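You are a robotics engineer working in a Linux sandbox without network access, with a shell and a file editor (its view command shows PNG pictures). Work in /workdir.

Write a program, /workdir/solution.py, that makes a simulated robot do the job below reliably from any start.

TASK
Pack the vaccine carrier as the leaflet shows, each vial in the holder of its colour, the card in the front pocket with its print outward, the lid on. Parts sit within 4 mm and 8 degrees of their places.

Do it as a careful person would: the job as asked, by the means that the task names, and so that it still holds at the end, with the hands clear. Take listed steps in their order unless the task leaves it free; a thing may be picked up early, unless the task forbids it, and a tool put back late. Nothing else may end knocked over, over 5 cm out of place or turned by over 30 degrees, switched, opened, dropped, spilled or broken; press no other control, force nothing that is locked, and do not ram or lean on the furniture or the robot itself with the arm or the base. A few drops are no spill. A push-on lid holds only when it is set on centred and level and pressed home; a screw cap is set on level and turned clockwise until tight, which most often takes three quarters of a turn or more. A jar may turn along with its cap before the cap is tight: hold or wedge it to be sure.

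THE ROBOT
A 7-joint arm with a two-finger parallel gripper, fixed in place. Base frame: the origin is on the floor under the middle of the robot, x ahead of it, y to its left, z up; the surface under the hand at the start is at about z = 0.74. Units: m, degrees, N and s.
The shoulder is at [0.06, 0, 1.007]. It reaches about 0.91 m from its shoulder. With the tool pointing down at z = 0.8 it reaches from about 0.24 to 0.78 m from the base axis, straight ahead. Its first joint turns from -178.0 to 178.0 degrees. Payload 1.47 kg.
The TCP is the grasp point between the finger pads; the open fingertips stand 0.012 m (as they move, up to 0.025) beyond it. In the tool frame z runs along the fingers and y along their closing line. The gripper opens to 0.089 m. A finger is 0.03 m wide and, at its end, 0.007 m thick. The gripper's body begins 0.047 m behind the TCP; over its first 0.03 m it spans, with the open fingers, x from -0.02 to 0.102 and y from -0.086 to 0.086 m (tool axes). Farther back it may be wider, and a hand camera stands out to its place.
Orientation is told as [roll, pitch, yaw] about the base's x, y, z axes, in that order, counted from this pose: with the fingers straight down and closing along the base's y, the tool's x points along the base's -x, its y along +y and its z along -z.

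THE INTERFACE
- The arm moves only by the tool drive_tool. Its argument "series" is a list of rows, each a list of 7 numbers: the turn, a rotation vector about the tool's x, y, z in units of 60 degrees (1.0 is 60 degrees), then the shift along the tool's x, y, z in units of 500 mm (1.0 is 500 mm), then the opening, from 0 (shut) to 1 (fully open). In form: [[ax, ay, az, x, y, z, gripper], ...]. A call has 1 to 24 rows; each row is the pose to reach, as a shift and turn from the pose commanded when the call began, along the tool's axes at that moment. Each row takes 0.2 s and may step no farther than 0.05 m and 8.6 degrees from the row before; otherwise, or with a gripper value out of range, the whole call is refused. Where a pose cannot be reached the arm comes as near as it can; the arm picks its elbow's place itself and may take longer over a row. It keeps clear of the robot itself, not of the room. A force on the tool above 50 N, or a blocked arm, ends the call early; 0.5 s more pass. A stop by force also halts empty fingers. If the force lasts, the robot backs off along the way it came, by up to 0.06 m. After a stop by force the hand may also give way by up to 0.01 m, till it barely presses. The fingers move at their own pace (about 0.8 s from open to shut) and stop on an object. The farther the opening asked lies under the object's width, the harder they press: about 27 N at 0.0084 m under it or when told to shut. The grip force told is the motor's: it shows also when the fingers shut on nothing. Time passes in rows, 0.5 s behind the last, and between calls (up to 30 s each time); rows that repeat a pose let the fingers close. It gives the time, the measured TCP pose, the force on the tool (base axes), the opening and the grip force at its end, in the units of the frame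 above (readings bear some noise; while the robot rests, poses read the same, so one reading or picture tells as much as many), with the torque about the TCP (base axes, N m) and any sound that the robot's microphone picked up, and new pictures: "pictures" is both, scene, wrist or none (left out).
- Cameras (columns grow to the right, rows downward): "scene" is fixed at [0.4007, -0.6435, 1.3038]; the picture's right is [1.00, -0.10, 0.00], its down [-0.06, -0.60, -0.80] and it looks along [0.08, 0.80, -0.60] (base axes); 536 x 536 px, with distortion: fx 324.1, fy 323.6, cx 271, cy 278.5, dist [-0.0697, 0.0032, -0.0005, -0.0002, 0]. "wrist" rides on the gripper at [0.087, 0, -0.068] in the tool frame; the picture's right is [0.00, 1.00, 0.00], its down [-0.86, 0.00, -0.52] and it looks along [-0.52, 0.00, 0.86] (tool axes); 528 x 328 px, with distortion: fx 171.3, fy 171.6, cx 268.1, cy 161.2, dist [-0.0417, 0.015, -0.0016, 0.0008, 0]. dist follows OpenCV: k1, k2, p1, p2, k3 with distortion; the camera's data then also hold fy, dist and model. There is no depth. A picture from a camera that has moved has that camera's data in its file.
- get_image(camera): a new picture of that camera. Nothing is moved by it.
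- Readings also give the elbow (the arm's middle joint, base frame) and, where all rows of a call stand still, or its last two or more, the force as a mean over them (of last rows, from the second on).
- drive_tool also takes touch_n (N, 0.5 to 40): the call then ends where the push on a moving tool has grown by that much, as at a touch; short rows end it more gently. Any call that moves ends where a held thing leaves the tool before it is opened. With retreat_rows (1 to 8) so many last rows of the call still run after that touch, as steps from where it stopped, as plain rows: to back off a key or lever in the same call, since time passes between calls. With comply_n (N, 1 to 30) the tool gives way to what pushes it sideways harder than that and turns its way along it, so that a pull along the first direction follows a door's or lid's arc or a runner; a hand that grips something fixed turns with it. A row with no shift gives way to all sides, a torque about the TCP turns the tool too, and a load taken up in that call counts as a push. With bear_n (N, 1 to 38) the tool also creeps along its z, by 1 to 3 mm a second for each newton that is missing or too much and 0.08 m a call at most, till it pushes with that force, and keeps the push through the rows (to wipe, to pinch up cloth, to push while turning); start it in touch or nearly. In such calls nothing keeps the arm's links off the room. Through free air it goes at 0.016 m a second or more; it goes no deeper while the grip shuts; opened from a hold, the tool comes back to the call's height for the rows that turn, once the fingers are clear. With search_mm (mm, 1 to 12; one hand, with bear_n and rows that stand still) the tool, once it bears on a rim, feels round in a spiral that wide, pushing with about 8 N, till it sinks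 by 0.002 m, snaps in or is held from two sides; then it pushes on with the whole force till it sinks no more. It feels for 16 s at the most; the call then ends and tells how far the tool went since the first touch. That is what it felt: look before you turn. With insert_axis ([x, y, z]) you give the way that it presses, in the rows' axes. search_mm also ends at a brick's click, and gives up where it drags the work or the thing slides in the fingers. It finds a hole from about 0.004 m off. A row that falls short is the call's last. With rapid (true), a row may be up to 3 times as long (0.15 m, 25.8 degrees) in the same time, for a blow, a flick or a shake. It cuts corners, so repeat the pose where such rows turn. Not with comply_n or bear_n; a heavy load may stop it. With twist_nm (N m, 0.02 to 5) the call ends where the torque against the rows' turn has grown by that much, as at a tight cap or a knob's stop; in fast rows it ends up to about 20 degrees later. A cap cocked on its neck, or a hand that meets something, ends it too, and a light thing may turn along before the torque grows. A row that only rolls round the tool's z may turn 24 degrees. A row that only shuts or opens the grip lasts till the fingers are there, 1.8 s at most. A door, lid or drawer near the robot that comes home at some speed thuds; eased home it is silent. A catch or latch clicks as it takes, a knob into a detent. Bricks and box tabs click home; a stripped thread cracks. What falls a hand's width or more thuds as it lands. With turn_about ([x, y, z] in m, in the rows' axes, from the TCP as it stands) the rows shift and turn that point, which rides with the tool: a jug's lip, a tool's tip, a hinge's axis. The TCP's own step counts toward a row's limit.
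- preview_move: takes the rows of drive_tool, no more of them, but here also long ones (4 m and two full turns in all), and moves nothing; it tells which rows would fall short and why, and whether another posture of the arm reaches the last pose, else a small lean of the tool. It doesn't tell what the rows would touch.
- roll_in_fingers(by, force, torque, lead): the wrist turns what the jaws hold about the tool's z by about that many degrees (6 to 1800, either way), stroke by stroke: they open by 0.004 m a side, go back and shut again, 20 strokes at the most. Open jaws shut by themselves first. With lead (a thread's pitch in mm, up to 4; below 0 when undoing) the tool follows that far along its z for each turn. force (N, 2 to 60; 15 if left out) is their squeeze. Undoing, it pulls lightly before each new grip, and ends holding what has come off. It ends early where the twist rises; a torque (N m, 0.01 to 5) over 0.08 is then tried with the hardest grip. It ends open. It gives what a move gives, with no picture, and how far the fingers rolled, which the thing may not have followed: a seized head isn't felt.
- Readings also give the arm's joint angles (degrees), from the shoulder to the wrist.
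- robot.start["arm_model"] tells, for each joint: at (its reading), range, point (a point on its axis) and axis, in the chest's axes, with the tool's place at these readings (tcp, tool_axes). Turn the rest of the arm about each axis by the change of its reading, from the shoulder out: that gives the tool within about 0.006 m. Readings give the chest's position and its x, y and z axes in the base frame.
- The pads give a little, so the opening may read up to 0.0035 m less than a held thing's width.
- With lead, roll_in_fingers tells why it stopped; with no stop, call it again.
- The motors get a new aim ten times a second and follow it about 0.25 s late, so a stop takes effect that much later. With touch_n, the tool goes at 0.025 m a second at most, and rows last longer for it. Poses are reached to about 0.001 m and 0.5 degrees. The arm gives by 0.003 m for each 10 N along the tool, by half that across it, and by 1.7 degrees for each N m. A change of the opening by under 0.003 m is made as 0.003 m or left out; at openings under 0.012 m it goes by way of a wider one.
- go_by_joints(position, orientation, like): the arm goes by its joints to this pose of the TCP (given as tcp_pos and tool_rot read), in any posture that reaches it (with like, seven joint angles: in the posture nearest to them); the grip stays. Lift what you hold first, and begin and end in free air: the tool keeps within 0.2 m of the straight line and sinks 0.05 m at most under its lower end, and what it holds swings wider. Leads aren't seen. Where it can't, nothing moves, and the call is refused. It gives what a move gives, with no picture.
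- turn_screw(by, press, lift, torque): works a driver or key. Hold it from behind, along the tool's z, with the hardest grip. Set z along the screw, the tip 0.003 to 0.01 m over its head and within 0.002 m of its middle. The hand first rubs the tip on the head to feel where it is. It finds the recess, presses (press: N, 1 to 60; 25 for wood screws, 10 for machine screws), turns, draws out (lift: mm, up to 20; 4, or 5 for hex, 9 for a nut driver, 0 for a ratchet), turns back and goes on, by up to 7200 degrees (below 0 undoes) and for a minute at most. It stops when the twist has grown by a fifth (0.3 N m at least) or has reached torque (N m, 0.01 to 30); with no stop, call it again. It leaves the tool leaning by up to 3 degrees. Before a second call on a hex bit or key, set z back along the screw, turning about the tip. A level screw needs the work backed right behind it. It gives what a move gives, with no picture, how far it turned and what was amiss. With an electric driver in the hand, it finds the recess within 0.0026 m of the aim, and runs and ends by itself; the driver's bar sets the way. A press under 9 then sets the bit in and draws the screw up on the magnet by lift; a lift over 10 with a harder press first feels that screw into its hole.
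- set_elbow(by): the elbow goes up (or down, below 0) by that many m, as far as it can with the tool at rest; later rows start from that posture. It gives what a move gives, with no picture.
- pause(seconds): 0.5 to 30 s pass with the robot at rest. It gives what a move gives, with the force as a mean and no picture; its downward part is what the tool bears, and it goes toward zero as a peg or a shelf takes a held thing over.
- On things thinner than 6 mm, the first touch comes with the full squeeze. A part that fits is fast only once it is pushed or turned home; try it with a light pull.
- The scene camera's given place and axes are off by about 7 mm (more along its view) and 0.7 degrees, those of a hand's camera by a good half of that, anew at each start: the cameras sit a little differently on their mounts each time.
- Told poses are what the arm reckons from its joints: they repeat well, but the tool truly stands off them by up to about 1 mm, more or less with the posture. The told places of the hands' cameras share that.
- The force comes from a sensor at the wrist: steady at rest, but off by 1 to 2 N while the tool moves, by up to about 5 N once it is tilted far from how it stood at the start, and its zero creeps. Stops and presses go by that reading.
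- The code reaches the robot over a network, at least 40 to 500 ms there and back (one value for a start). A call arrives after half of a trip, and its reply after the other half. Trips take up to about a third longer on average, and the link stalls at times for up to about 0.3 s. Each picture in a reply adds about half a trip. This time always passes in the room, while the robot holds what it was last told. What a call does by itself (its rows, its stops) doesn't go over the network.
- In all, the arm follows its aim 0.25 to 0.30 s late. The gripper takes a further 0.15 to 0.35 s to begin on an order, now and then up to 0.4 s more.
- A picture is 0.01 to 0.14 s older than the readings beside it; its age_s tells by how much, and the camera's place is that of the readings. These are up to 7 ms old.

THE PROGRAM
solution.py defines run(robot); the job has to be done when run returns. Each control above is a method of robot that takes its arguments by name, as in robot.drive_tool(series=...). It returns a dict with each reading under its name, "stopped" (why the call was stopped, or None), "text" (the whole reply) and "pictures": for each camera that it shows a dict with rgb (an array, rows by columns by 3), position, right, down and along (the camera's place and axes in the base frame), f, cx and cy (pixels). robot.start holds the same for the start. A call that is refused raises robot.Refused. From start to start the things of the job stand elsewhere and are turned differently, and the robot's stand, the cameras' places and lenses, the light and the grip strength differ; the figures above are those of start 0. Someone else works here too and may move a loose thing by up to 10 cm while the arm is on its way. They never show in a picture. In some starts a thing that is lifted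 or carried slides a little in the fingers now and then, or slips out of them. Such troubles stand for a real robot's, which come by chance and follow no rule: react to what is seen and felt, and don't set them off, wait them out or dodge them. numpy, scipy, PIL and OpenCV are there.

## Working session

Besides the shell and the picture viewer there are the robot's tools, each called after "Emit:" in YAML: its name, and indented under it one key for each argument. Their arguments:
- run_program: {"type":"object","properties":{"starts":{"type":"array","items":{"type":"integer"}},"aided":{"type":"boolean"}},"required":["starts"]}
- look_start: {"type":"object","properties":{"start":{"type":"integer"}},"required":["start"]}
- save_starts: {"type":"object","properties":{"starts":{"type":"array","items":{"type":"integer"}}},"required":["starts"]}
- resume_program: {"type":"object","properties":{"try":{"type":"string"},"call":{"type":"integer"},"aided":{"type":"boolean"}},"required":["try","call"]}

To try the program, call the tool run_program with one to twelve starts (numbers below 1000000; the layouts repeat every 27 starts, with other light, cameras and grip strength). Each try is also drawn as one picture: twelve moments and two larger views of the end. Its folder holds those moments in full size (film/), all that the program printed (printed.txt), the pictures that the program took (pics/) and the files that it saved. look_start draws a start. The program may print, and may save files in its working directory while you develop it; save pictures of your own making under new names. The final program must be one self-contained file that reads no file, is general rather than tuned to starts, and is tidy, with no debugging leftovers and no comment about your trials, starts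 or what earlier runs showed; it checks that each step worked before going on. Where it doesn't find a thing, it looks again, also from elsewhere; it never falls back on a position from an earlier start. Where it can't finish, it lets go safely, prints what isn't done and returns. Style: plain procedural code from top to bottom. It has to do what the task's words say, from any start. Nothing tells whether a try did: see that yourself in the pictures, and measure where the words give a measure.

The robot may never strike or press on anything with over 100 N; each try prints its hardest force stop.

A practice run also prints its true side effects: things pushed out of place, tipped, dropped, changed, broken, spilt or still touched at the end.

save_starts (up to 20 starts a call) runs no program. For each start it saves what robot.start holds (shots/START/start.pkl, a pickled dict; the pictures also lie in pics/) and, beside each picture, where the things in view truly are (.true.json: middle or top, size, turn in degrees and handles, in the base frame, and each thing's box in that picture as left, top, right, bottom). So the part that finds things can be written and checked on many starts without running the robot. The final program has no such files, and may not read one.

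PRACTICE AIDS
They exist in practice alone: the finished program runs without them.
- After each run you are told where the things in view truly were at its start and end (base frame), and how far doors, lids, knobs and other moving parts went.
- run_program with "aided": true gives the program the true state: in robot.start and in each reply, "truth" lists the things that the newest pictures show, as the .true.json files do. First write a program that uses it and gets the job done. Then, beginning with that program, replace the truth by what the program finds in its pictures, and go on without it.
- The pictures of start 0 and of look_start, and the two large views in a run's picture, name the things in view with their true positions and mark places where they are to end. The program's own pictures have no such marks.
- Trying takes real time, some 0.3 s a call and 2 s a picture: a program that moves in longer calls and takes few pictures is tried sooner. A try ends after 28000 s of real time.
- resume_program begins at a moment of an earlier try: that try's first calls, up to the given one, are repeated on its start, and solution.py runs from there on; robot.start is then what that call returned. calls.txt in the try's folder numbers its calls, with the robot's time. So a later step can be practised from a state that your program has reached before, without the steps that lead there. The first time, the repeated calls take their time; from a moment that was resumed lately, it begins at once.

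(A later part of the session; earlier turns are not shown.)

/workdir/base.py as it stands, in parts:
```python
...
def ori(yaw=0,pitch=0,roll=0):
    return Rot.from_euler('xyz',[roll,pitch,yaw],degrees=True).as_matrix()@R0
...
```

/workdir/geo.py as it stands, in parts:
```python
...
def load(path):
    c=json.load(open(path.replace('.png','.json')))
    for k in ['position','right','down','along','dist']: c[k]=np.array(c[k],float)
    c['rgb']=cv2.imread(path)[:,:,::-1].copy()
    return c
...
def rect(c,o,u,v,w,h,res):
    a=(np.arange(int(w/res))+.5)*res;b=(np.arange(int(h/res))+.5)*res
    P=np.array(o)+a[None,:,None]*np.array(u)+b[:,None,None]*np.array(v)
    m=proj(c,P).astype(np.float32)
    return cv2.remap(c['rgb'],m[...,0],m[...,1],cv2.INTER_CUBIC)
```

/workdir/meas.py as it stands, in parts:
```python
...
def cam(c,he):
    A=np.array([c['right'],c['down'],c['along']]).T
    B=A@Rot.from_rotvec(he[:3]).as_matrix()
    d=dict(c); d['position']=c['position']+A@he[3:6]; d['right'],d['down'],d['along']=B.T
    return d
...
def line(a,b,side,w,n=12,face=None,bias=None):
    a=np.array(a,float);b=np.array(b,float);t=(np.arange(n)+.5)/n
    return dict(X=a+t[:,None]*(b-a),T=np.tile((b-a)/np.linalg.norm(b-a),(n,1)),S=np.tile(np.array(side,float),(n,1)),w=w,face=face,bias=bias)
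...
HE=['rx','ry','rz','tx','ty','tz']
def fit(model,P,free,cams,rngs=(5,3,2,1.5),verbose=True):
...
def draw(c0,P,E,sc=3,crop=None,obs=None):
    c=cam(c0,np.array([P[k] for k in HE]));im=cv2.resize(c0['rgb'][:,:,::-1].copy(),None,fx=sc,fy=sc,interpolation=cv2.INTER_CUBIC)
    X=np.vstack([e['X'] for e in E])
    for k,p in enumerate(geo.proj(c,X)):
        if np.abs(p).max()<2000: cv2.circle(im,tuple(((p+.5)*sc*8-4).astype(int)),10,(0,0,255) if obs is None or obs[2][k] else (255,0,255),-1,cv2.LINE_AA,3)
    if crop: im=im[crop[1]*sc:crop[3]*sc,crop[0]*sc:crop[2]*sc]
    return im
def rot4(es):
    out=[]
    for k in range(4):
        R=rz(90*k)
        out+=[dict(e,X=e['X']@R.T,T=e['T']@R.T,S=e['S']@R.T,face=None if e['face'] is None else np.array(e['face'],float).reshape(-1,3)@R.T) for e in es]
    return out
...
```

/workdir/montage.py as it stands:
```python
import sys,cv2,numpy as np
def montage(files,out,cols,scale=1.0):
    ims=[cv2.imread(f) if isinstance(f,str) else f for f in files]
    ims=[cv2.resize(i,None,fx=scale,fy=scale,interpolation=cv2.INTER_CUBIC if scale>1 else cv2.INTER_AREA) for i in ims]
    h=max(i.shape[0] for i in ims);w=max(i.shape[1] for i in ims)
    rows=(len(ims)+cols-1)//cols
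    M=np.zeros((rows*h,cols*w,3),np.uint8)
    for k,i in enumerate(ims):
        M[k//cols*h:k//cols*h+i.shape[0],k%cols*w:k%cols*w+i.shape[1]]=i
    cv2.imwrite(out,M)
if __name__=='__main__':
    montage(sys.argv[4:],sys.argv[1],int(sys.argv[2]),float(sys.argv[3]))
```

View /workdir/v/a.png

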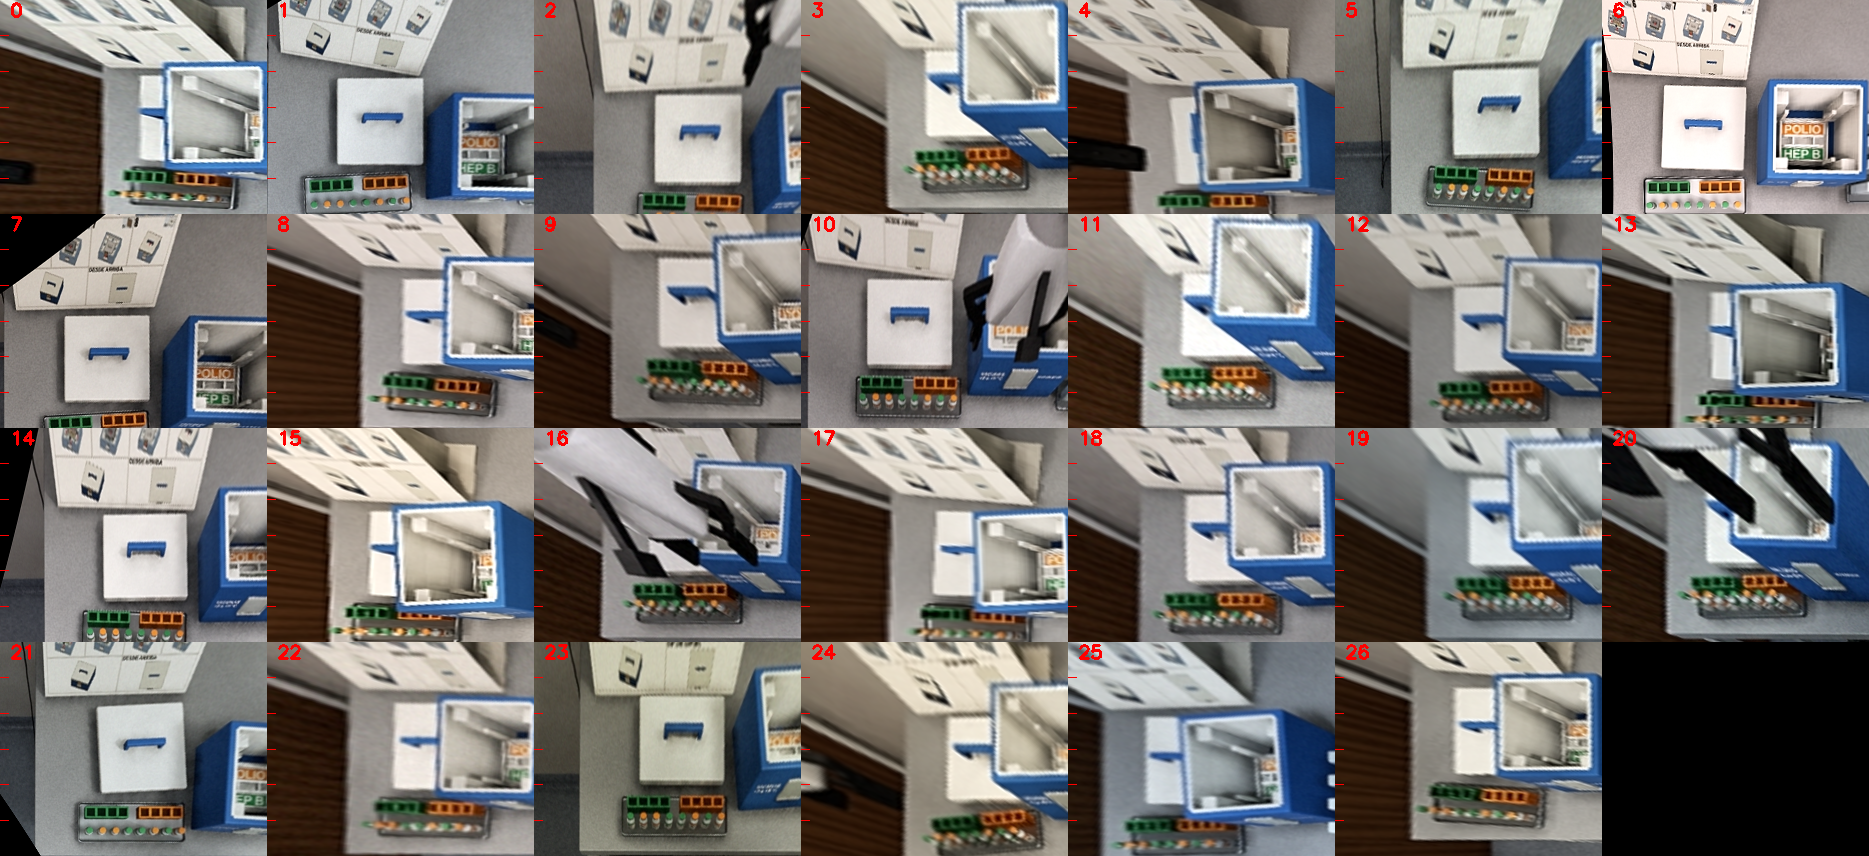

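```bash
cd /workdir; cat > reach.py <<'E'
import numpy as np
from base import ori,rz
from scipy.spatial.transform import Rotation as Rot
SH=np.array([0.06,0,1.007])
def D(p,R):
    z=R[:,2];v=np.array(p)-0.247*z-SH;h=v@z;rho=np.linalg.norm(v-h*z)
    return np.hypot(h,rho-0.076)
if __name__=='__main__':
  def scan(name,tip,yaw,roll=0,ps=(0,10,15,20,25,30,35,40)):
    o=[]
    for pit in ps:
        R=ori(yaw,pit)@Rot.from_euler('x',roll,degrees=True).as_matrix(); o.append(D(np.array(tip)-0.018*R[:,2],R))
    print(f'{name:28s}',np.round(o,3))
  print(' '*30,(0,10,15,20,25,30,35,40))
  for l in [(.67,.48),(.65,.52),(.72,.49),(.76,.45),(.78,.39),(.77,.34)]:
    for roll in (0,-10,-20,-30): scan(f'lid {l} {roll}',[*l,.82],-90,roll)
  for v in [(.427,.69),(.537,.61),(.545,.535)]: scan(f'vial {v}',[*v,.84],-90)
  for v in [(.482,.638),(.592,.558),(.585,.483)]: scan(f'holder {v}',[*v,.82],-90)
  scan('pack far',[.758,-.185,.87],180)
  scan('pack back',[.80,.146,.99],180)
  scan('pack +y',[.713,.232,.99],-90)
  scan('pack -y',[.713,.06,.99],-90)
  scan('pack -y',[.713,.06,.99],90)
  scan('holder back',[.75,.146,.83],-90,-5)
  for y in (.10,.19): scan('vial back',[.75,y,.87],-90);scan('vial back',[.75,y,.87],-105)
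  scan('pad',[.72,-.345,.80],90);scan('pad',[.72,-.345,.80],180)
E
python3 reach.py; python3 -c "
from base import *
print(ori(-90,20)@Rot.from_euler('x',-20,degrees=True).as_matrix())"
```

```text
                               (0, 10, 15, 20, 25, 30, 35, 40)
lid (0.67, 0.48) 0           [0.705 0.676 0.663 0.651 0.639 0.629 0.62  0.612]
lid (0.67, 0.48) -10         [0.668 0.64  0.627 0.615 0.604 0.594 0.585 0.578]
lid (0.67, 0.48) -20         [0.635 0.609 0.597 0.585 0.575 0.566 0.558 0.551]
lid (0.67, 0.48) -30         [0.606 0.582 0.572 0.562 0.553 0.545 0.539 0.534]
lid (0.65, 0.52) 0           [0.715 0.684 0.67  0.657 0.645 0.633 0.623 0.614]
lid (0.65, 0.52) -10         [0.68  0.65  0.636 0.623 0.611 0.601 0.591 0.582]
lid (0.65, 0.52) -20         [0.649 0.62  0.607 0.595 0.584 0.574 0.566 0.558]
lid (0.65, 0.52) -30         [0.621 0.596 0.584 0.573 0.564 0.556 0.549 0.543]
lid (0.72, 0.49) 0           [0.75  0.723 0.71  0.698 0.687 0.677 0.668 0.66 ]
lid (0.72, 0.49) -10         [0.713 0.686 0.674 0.662 0.652 0.642 0.633 0.626]
lid (0.72, 0.49) -20         [0.679 0.654 0.642 0.631 0.622 0.613 0.605 0.599]
lid (0.72, 0.49) -30         [0.65  0.627 0.616 0.607 0.599 0.591 0.585 0.58 ]
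lid (0.76, 0.45) 0           [0.76  0.736 0.724 0.714 0.704 0.695 0.687 0.68 ]
lid (0.76, 0.45) -10         [0.721 0.697 0.686 0.676 0.666 0.658 0.65  0.643]
lid (0.76, 0.45) -20         [0.686 0.663 0.652 0.643 0.634 0.626 0.619 0.614]
lid (0.76, 0.45) -30         [0.655 0.634 0.625 0.617 0.609 0.603 0.597 0.592]
lid (0.78, 0.39) 0           [0.747 0.725 0.716 0.706 0.698 0.69  0.684 0.678]
lid (0.78, 0.39) -10         [0.706 0.685 0.675 0.666 0.658 0.651 0.645 0.639]
lid (0.78, 0.39) -20         [0.669 0.649 0.64  0.632 0.624 0.617 0.612 0.607]
lid (0.78, 0.39) -30         [0.636 0.618 0.61  0.603 0.597 0.591 0.587 0.583]
lid (0.77, 0.34) 0           [0.715 0.696 0.687 0.679 0.672 0.665 0.66  0.655]
lid (0.77, 0.34) -10         [0.674 0.655 0.646 0.638 0.631 0.624 0.619 0.614]
lid (0.77, 0.34) -20         [0.635 0.617 0.609 0.602 0.595 0.589 0.584 0.58 ]
lid (0.77, 0.34) -30         [0.602 0.586 0.579 0.572 0.566 0.562 0.558 0.554]
vial (0.427, 0.69)           [0.712 0.671 0.652 0.633 0.615 0.599 0.585 0.572]
vial (0.537, 0.61)           [0.705 0.669 0.651 0.635 0.619 0.605 0.592 0.581]
vial (0.545, 0.535)          [0.654 0.619 0.603 0.587 0.573 0.56  0.548 0.537]
holder (0.482, 0.638)        [0.693 0.655 0.637 0.619 0.603 0.589 0.575 0.564]
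holder (0.592, 0.558)        [0.699 0.666 0.65  0.636 0.622 0.609 0.598 0.588]
holder (0.585, 0.483)        [0.642 0.611 0.597 0.583 0.57  0.559 0.548 0.539]
pack far                     [0.659 0.613 0.591 0.57  0.55  0.531 0.514 0.499]
pack back                    [0.722 0.675 0.652 0.629 0.607 0.585 0.565 0.547]
pack +y                      [0.665 0.649 0.641 0.634 0.626 0.619 0.613 0.607]
pack -y                      [0.631 0.626 0.624 0.622 0.621 0.619 0.617 0.616]
pack -y                      [0.631 0.635 0.637 0.64  0.642 0.644 0.646 0.648]
holder back                  [0.612 0.603 0.6   0.597 0.595 0.593 0.592 0.592]
vial back                    [0.634 0.628 0.626 0.624 0.623 0.622 0.621 0.622]
vial back                    [0.634 0.616 0.608 0.6   0.593 0.587 0.581 0.577]
vial back                    [0.652 0.64  0.635 0.63  0.626 0.623 0.62  0.618]
vial back                    [0.652 0.629 0.618 0.608 0.598 0.589 0.581 0.574]
pad                          [0.671 0.651 0.641 0.633 0.625 0.618 0.613 0.608]
pad                          [0.671 0.631 0.611 0.593 0.577 0.561 0.548 0.536]
[[-1.66533454e-16  9.39692621e-01  3.42020143e-01]
 [ 9.39692621e-01 -1.16977778e-01  3.21393805e-01]
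 [ 3.42020143e-01  3.21393805e-01 -8.83022222e-01]]
```

```bash
cd /workdir; cat > m4.py <<'E'
from meas import *
import meas
P0=pickle.load(open('P.pkl','rb'))
L4=pickle.load(open('runs/008_start4/log.pkl','rb'));C4=[l[1] for l in L4]
def model(P):
    a=P['a'];h=P['h'];f=P['f'];l=P['l']
    E=rot4([line([a,-.1,h],[a,.1,h],[-1,0,0],RED,20,bias='bw')])
    for s,w,k in((-1,RED,'g'),(1,BLU,'o')):
        i,o=P['li'],P['lo']
        E+=[line([s*i,-.055,f],[s*i,.055,f],[-s,0,0],w,10,face=[[s*.9,0,.2]],bias='bl'),line([s*o,-.055,f],[s*o,.055,f],[s,0,0],w,10,face=[[-s*.9,0,.2]],bias='bl')]
        for t in(-1,1): E+=[line([s*.024,t*l,f],[s*.046,t*l,f],[0,t,0],w,5,bias='bl')]
    return E
P,o,E=fit(model,dict(P0,x=.5755,y=.148,yaw=2,**{k:0. for k in HE}),['x','y','yaw']+HE,C4[27:33],(6,4,2))
P,o,E=fit(model,P,['x','y','yaw','z','bw','bl']+HE,C4[27:33],(2,1.5))
H={k:P[k] for k in HE};he=np.array([P[k] for k in HE])
def rectE(a,b,h,w,sg,n=(6,12),face=False,cx=0,cy=0):
    return [line([cx+s*a,cy-b*.8,h],[cx+s*a,cy+b*.8,h],[sg*s,0,0],w,n[1],face=[[-s,0,0]] if face else None) for s in(1,-1)]+[line([cx-a*.7,cy+s*b,h],[cx+a*.7,cy+s*b,h],[0,sg*s,0],w,n[0],face=[[0,-s,0]] if face else None) for s in(1,-1)]
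ims=[]
P,o,E=fit(lambda P:rectE(P['a'],P['b'],P['h'],Y,-1,(2,8)),dict(H,x=.57,y=-.245,z=.744,yaw=0,a=.009,b=.03,h=.032),['x','y','a','b','h','yaw'],C4[22:27],(3,2,1.5,1.5))
P,o,E2=fit(lambda P:rectE(P['a'],P['b'],P['h'],Y,-1,(12,12)),dict(H,x=.57,y=-.245,z=.744,yaw=0,a=.067,b=.067,h=.01),['x','y','a','b','h','yaw'],C4[22:27],(3,2,1.5,1.5))
for i in(22,23,25): ims.append(draw(C4[i],P,E+E2,3,(170,40,370,190)))
def card(P):
    w=P['w'];t=-.001
    return [line([t,-.024,P['r1']],[t,.024,P['r1']],[0,0,1],(0,1,0),10),line([t,-.024,P['r0']],[t,.024,P['r0']],[0,0,-1],(0,1,0),10)]+[line([t,s*w,.04],[t,s*w,.085],[0,-s,0],RED,8) for s in(1,-1)]+[line([-t,-.024,P['h']],[-t,.024,P['h']],[0,0,-1],RED,10)]
P,o,E=fit(card,dict(H,x=.415,y=-.265,z=.744,yaw=0,w=.028,r1=.106,r0=.088,h=.108),['y','w','r1','r0','h','yaw'],C4[16:18],(2,1.5,1.5))
for i in(16,17,20): ims.append(draw(C4[i],P,E,3,(170,40,370,190)))
# vial and pack side profiles from start 2
he2=np.array([P0[k] for k in HE])
for f,ctr,w,hh in (('009',[.383,.231,.744],.04,.06),('016',[.383,.231,.744],.04,.06),('009',[.422,-.185,.744+.065],.04,.06)):
    c=cam(geo.load(f'runs/004_start2/pics/{f}_wrist.png'),he2);d=np.array(ctr)-c['position'];d[2]=0;d/=np.linalg.norm(d);u=np.array([d[1],-d[0],0])
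    im=geo.rect(c,ctr-u*w+[0,0,hh-.005],u,[0,0,-1],2*w,hh,hh/450)[:,:,::-1].copy()
    for z in range(0,60,5): y=int((hh-.005-z/1000)/hh*450);cv2.line(im,(0,y),(600,y),(0,255,255),1);cv2.putText(im,str(z+round((ctr[2]-.744)*1000)),(0,y),0,.5,(0,0,255),1)
    for x in(-11,-8,8,11): x=int((w+x/1000)/hh*450);cv2.line(im,(x,0),(x,450),(255,0,0),1)
    ims.append(im)
montage(ims,'v/a.png',3)
E
python3 m4.py
```

```text
n 789 mad 0.148 x=0.5754(0.0) y=0.1483(0.0) yaw=1.3883(187.2) rx=-0.0015(0.6) ry=-0.0008(1.3) rz=-0.0004(3.1) tx=0.0025(0.2) ty=0.0010(0.2) tz=0.0040(0.1)
n 792 mad 0.145 x=0.5754(0.0) y=0.1483(0.0) yaw=1.3457(196.4) z=0.7401(0.1) bw=-0.2937(69.2) bl=-0.1104(28.4) rx=-0.0013(0.7) ry=-0.0011(1.4) rz=0.0003(3.2) tx=0.0025(0.3) ty=0.0011(0.2) tz=0.0040(0.2)
n 104 mad 0.119 x=0.5699(0.0) y=-0.2445(0.1) a=0.0084(0.0) b=0.0291(0.1) h=0.0299(0.2) yaw=-0.3751(171.7)
n 192 mad 0.205 x=0.5699(0.1) y=-0.2444(0.1) a=0.0659(0.1) b=0.0658(0.1) h=0.0130(0.3) yaw=-0.4630(94.5)
n 95 mad 0.168 y=-0.2642(0.1) w=0.0278(0.1) r1=0.1089(0.2) r0=0.0870(0.1) h=0.1090(0.2) yaw=-0.3653(215.6)
```

View /workdir/v/a.png

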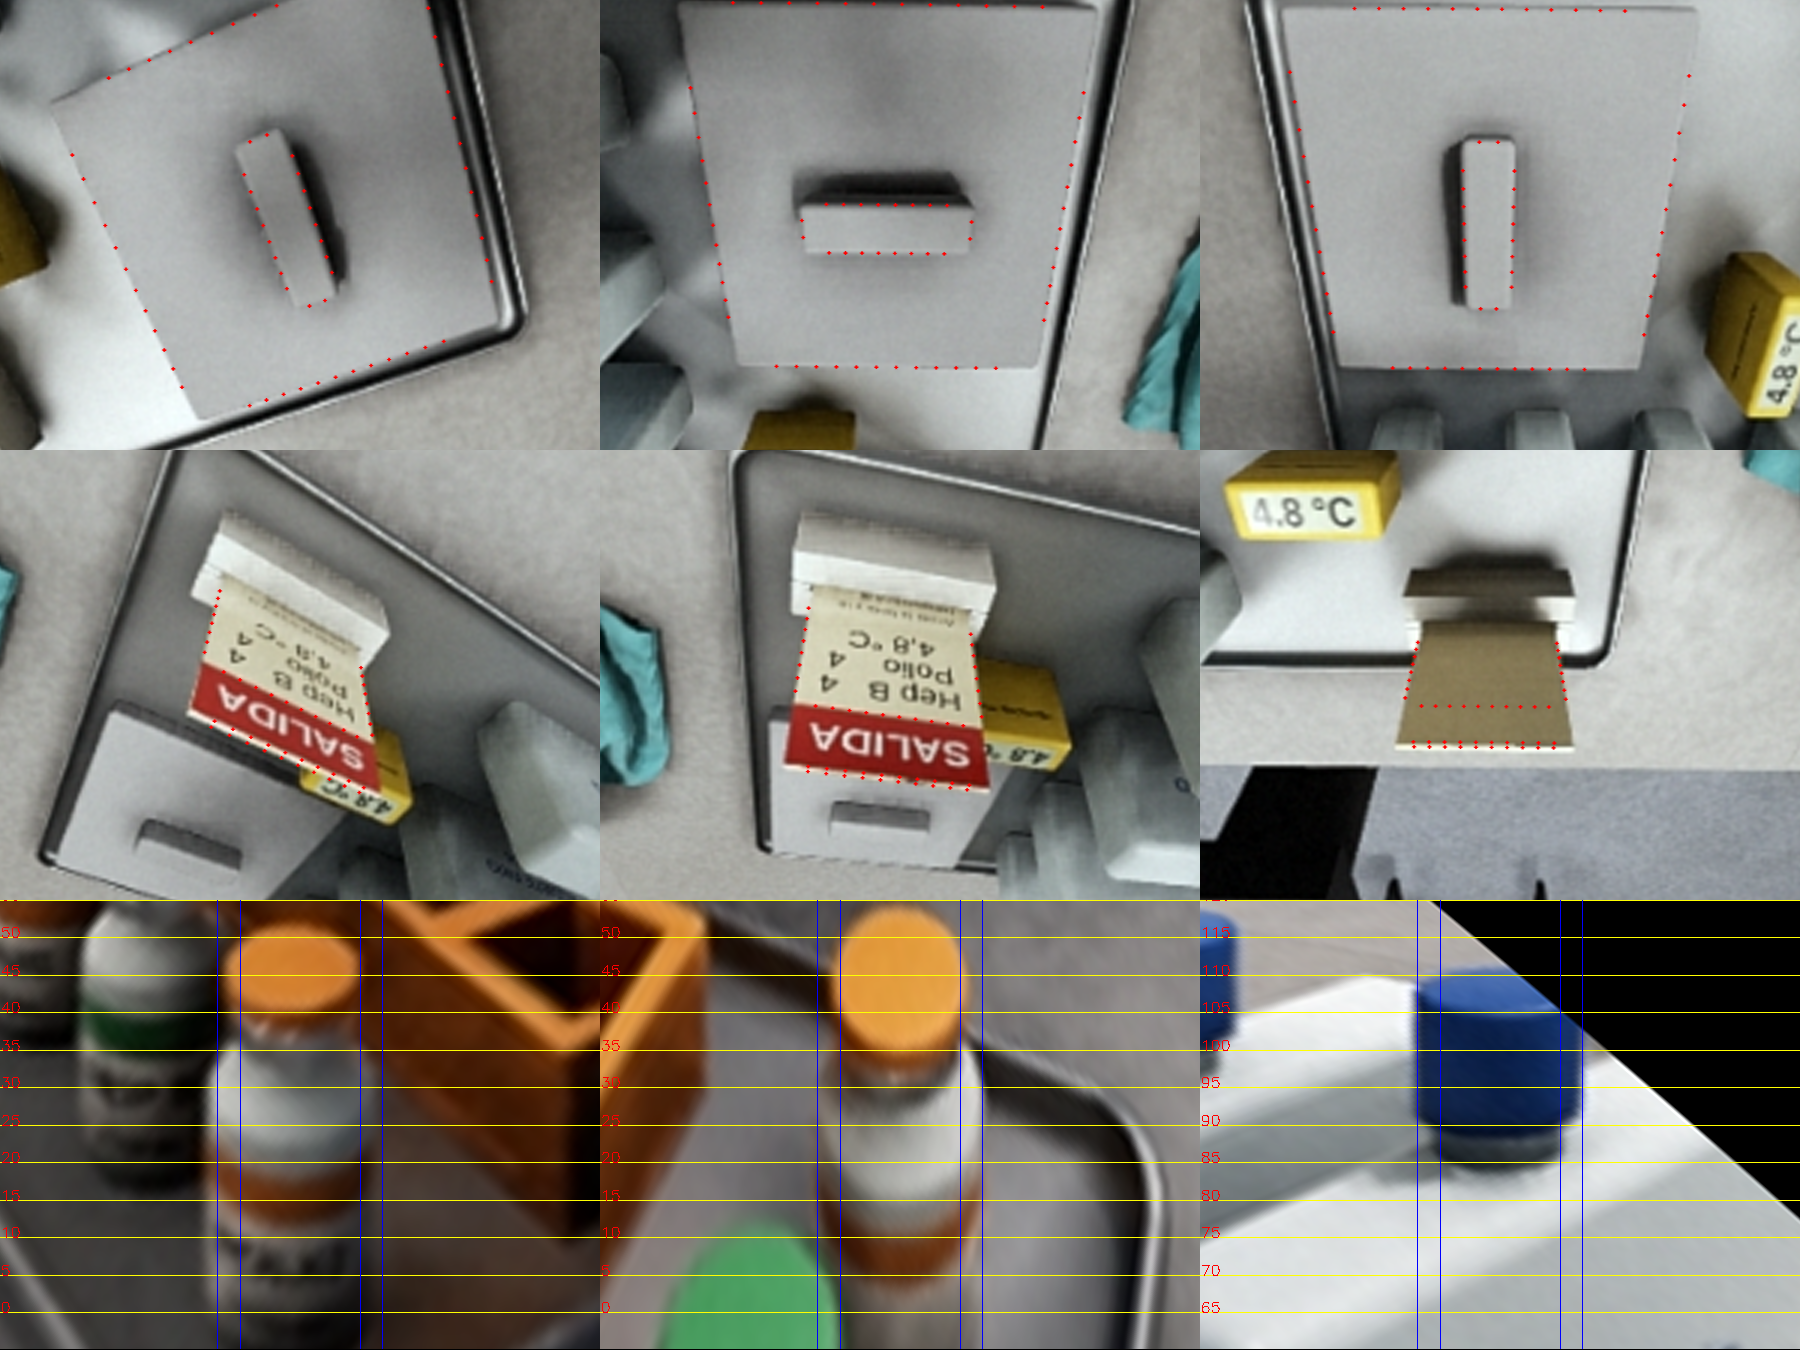

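```bash
cd /workdir
cat > m5.py <<'E'
from meas import *
import meas
P0=pickle.load(open('P.pkl','rb'))
def model(P):
    a=P['a'];h=P['h'];f=P['f'];l=P['l']
    E=rot4([line([a,-.1,h],[a,.1,h],[-1,0,0],RED,20,bias='bw'),line([P['b'],-.095,h],[P['b'],.095,h],[1,0,0],Y,20,bias='b2')])
    for s,w,k in((-1,RED,'g'),(1,BLU,'o')):
        i,o=P['li'],P['lo']
        E+=[line([s*i,-.055,f],[s*i,.055,f],[-s,0,0],w,10,face=[[s*.9,0,.2]],bias='bl'),line([s*o,-.055,f],[s*o,.055,f],[s,0,0],w,10,face=[[-s*.9,0,.2]],bias='bl')]
        for t in(-1,1): E+=[line([s*.024,t*l,f],[s*.046,t*l,f],[0,t,0],w,5,bias='bl')]
    return E
for g in (1,1.6,2.2):
    cs=[{k:v for k,v in c.items() if isinstance(k,str)} for c in C[:15]]
    for c in cs: c['rgb']=255*(c['rgb']/255.)**g
    P,o,E=fit(model,dict(P0,b=.1025,b2=0),['x','y','yaw','a','b','f','l','li','lo','h','bw','bl','b2']+HE,cs,(2,1.5,1.5))
E
python3 m5.py; python3 montage.py v/a.png 5 0.7 $(for i in 3 5 7 9 11 12 13 16 17 19 20 21 22 23 24 25 26 27 28 8; do echo shots/$i/pics/000_wrist.png; done)
```

```text
n 2621 mad 0.124 x=0.5273(0.0) y=0.0496(0.0) yaw=3.3488(21.9) a=0.1097(0.1) b=0.1022(0.1) f=0.0442(0.2) l=0.0598(0.2) li=0.0197(0.2) lo=0.0520(0.2) h=0.1472(0.1) bw=-0.4204(55.5) bl=-0.0446(87.3) b2=0.0258(57.0) rx=-0.0073(0.4) ry=-0.0033(0.3) rz=0.0009(0.3) tx=0.0014(0.1) ty=0.0006(0.1) tz=-0.0005(0.1)
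n 2606 mad 0.126 x=0.5273(0.0) y=0.0496(0.0) yaw=3.3461(22.2) a=0.1097(0.1) b=0.1023(0.1) f=0.0440(0.2) l=0.0600(0.2) li=0.0195(0.2) lo=0.0521(0.2) h=0.1472(0.1) bw=-0.3089(56.1) bl=0.0205(93.3) b2=0.0777(56.0) rx=-0.0072(0.4) ry=-0.0033(0.2) rz=0.0009(0.3) tx=0.0014(0.1) ty=0.0006(0.1) tz=-0.0005(0.1)
n 2570 mad 0.131 x=0.5272(0.0) y=0.0496(0.0) yaw=3.3505(23.3) a=0.1097(0.1) b=0.1023(0.1) f=0.0437(0.2) l=0.0603(0.2) li=0.0192(0.2) lo=0.0524(0.2) h=0.1471(0.1) bw=-0.2151(57.1) bl=0.0239(101.6) b2=0.1286(56.8) rx=-0.0071(0.4) ry=-0.0032(0.3) rz=0.0008(0.3) tx=0.0014(0.1) ty=0.0006(0.1) tz=-0.0004(0.1)
```

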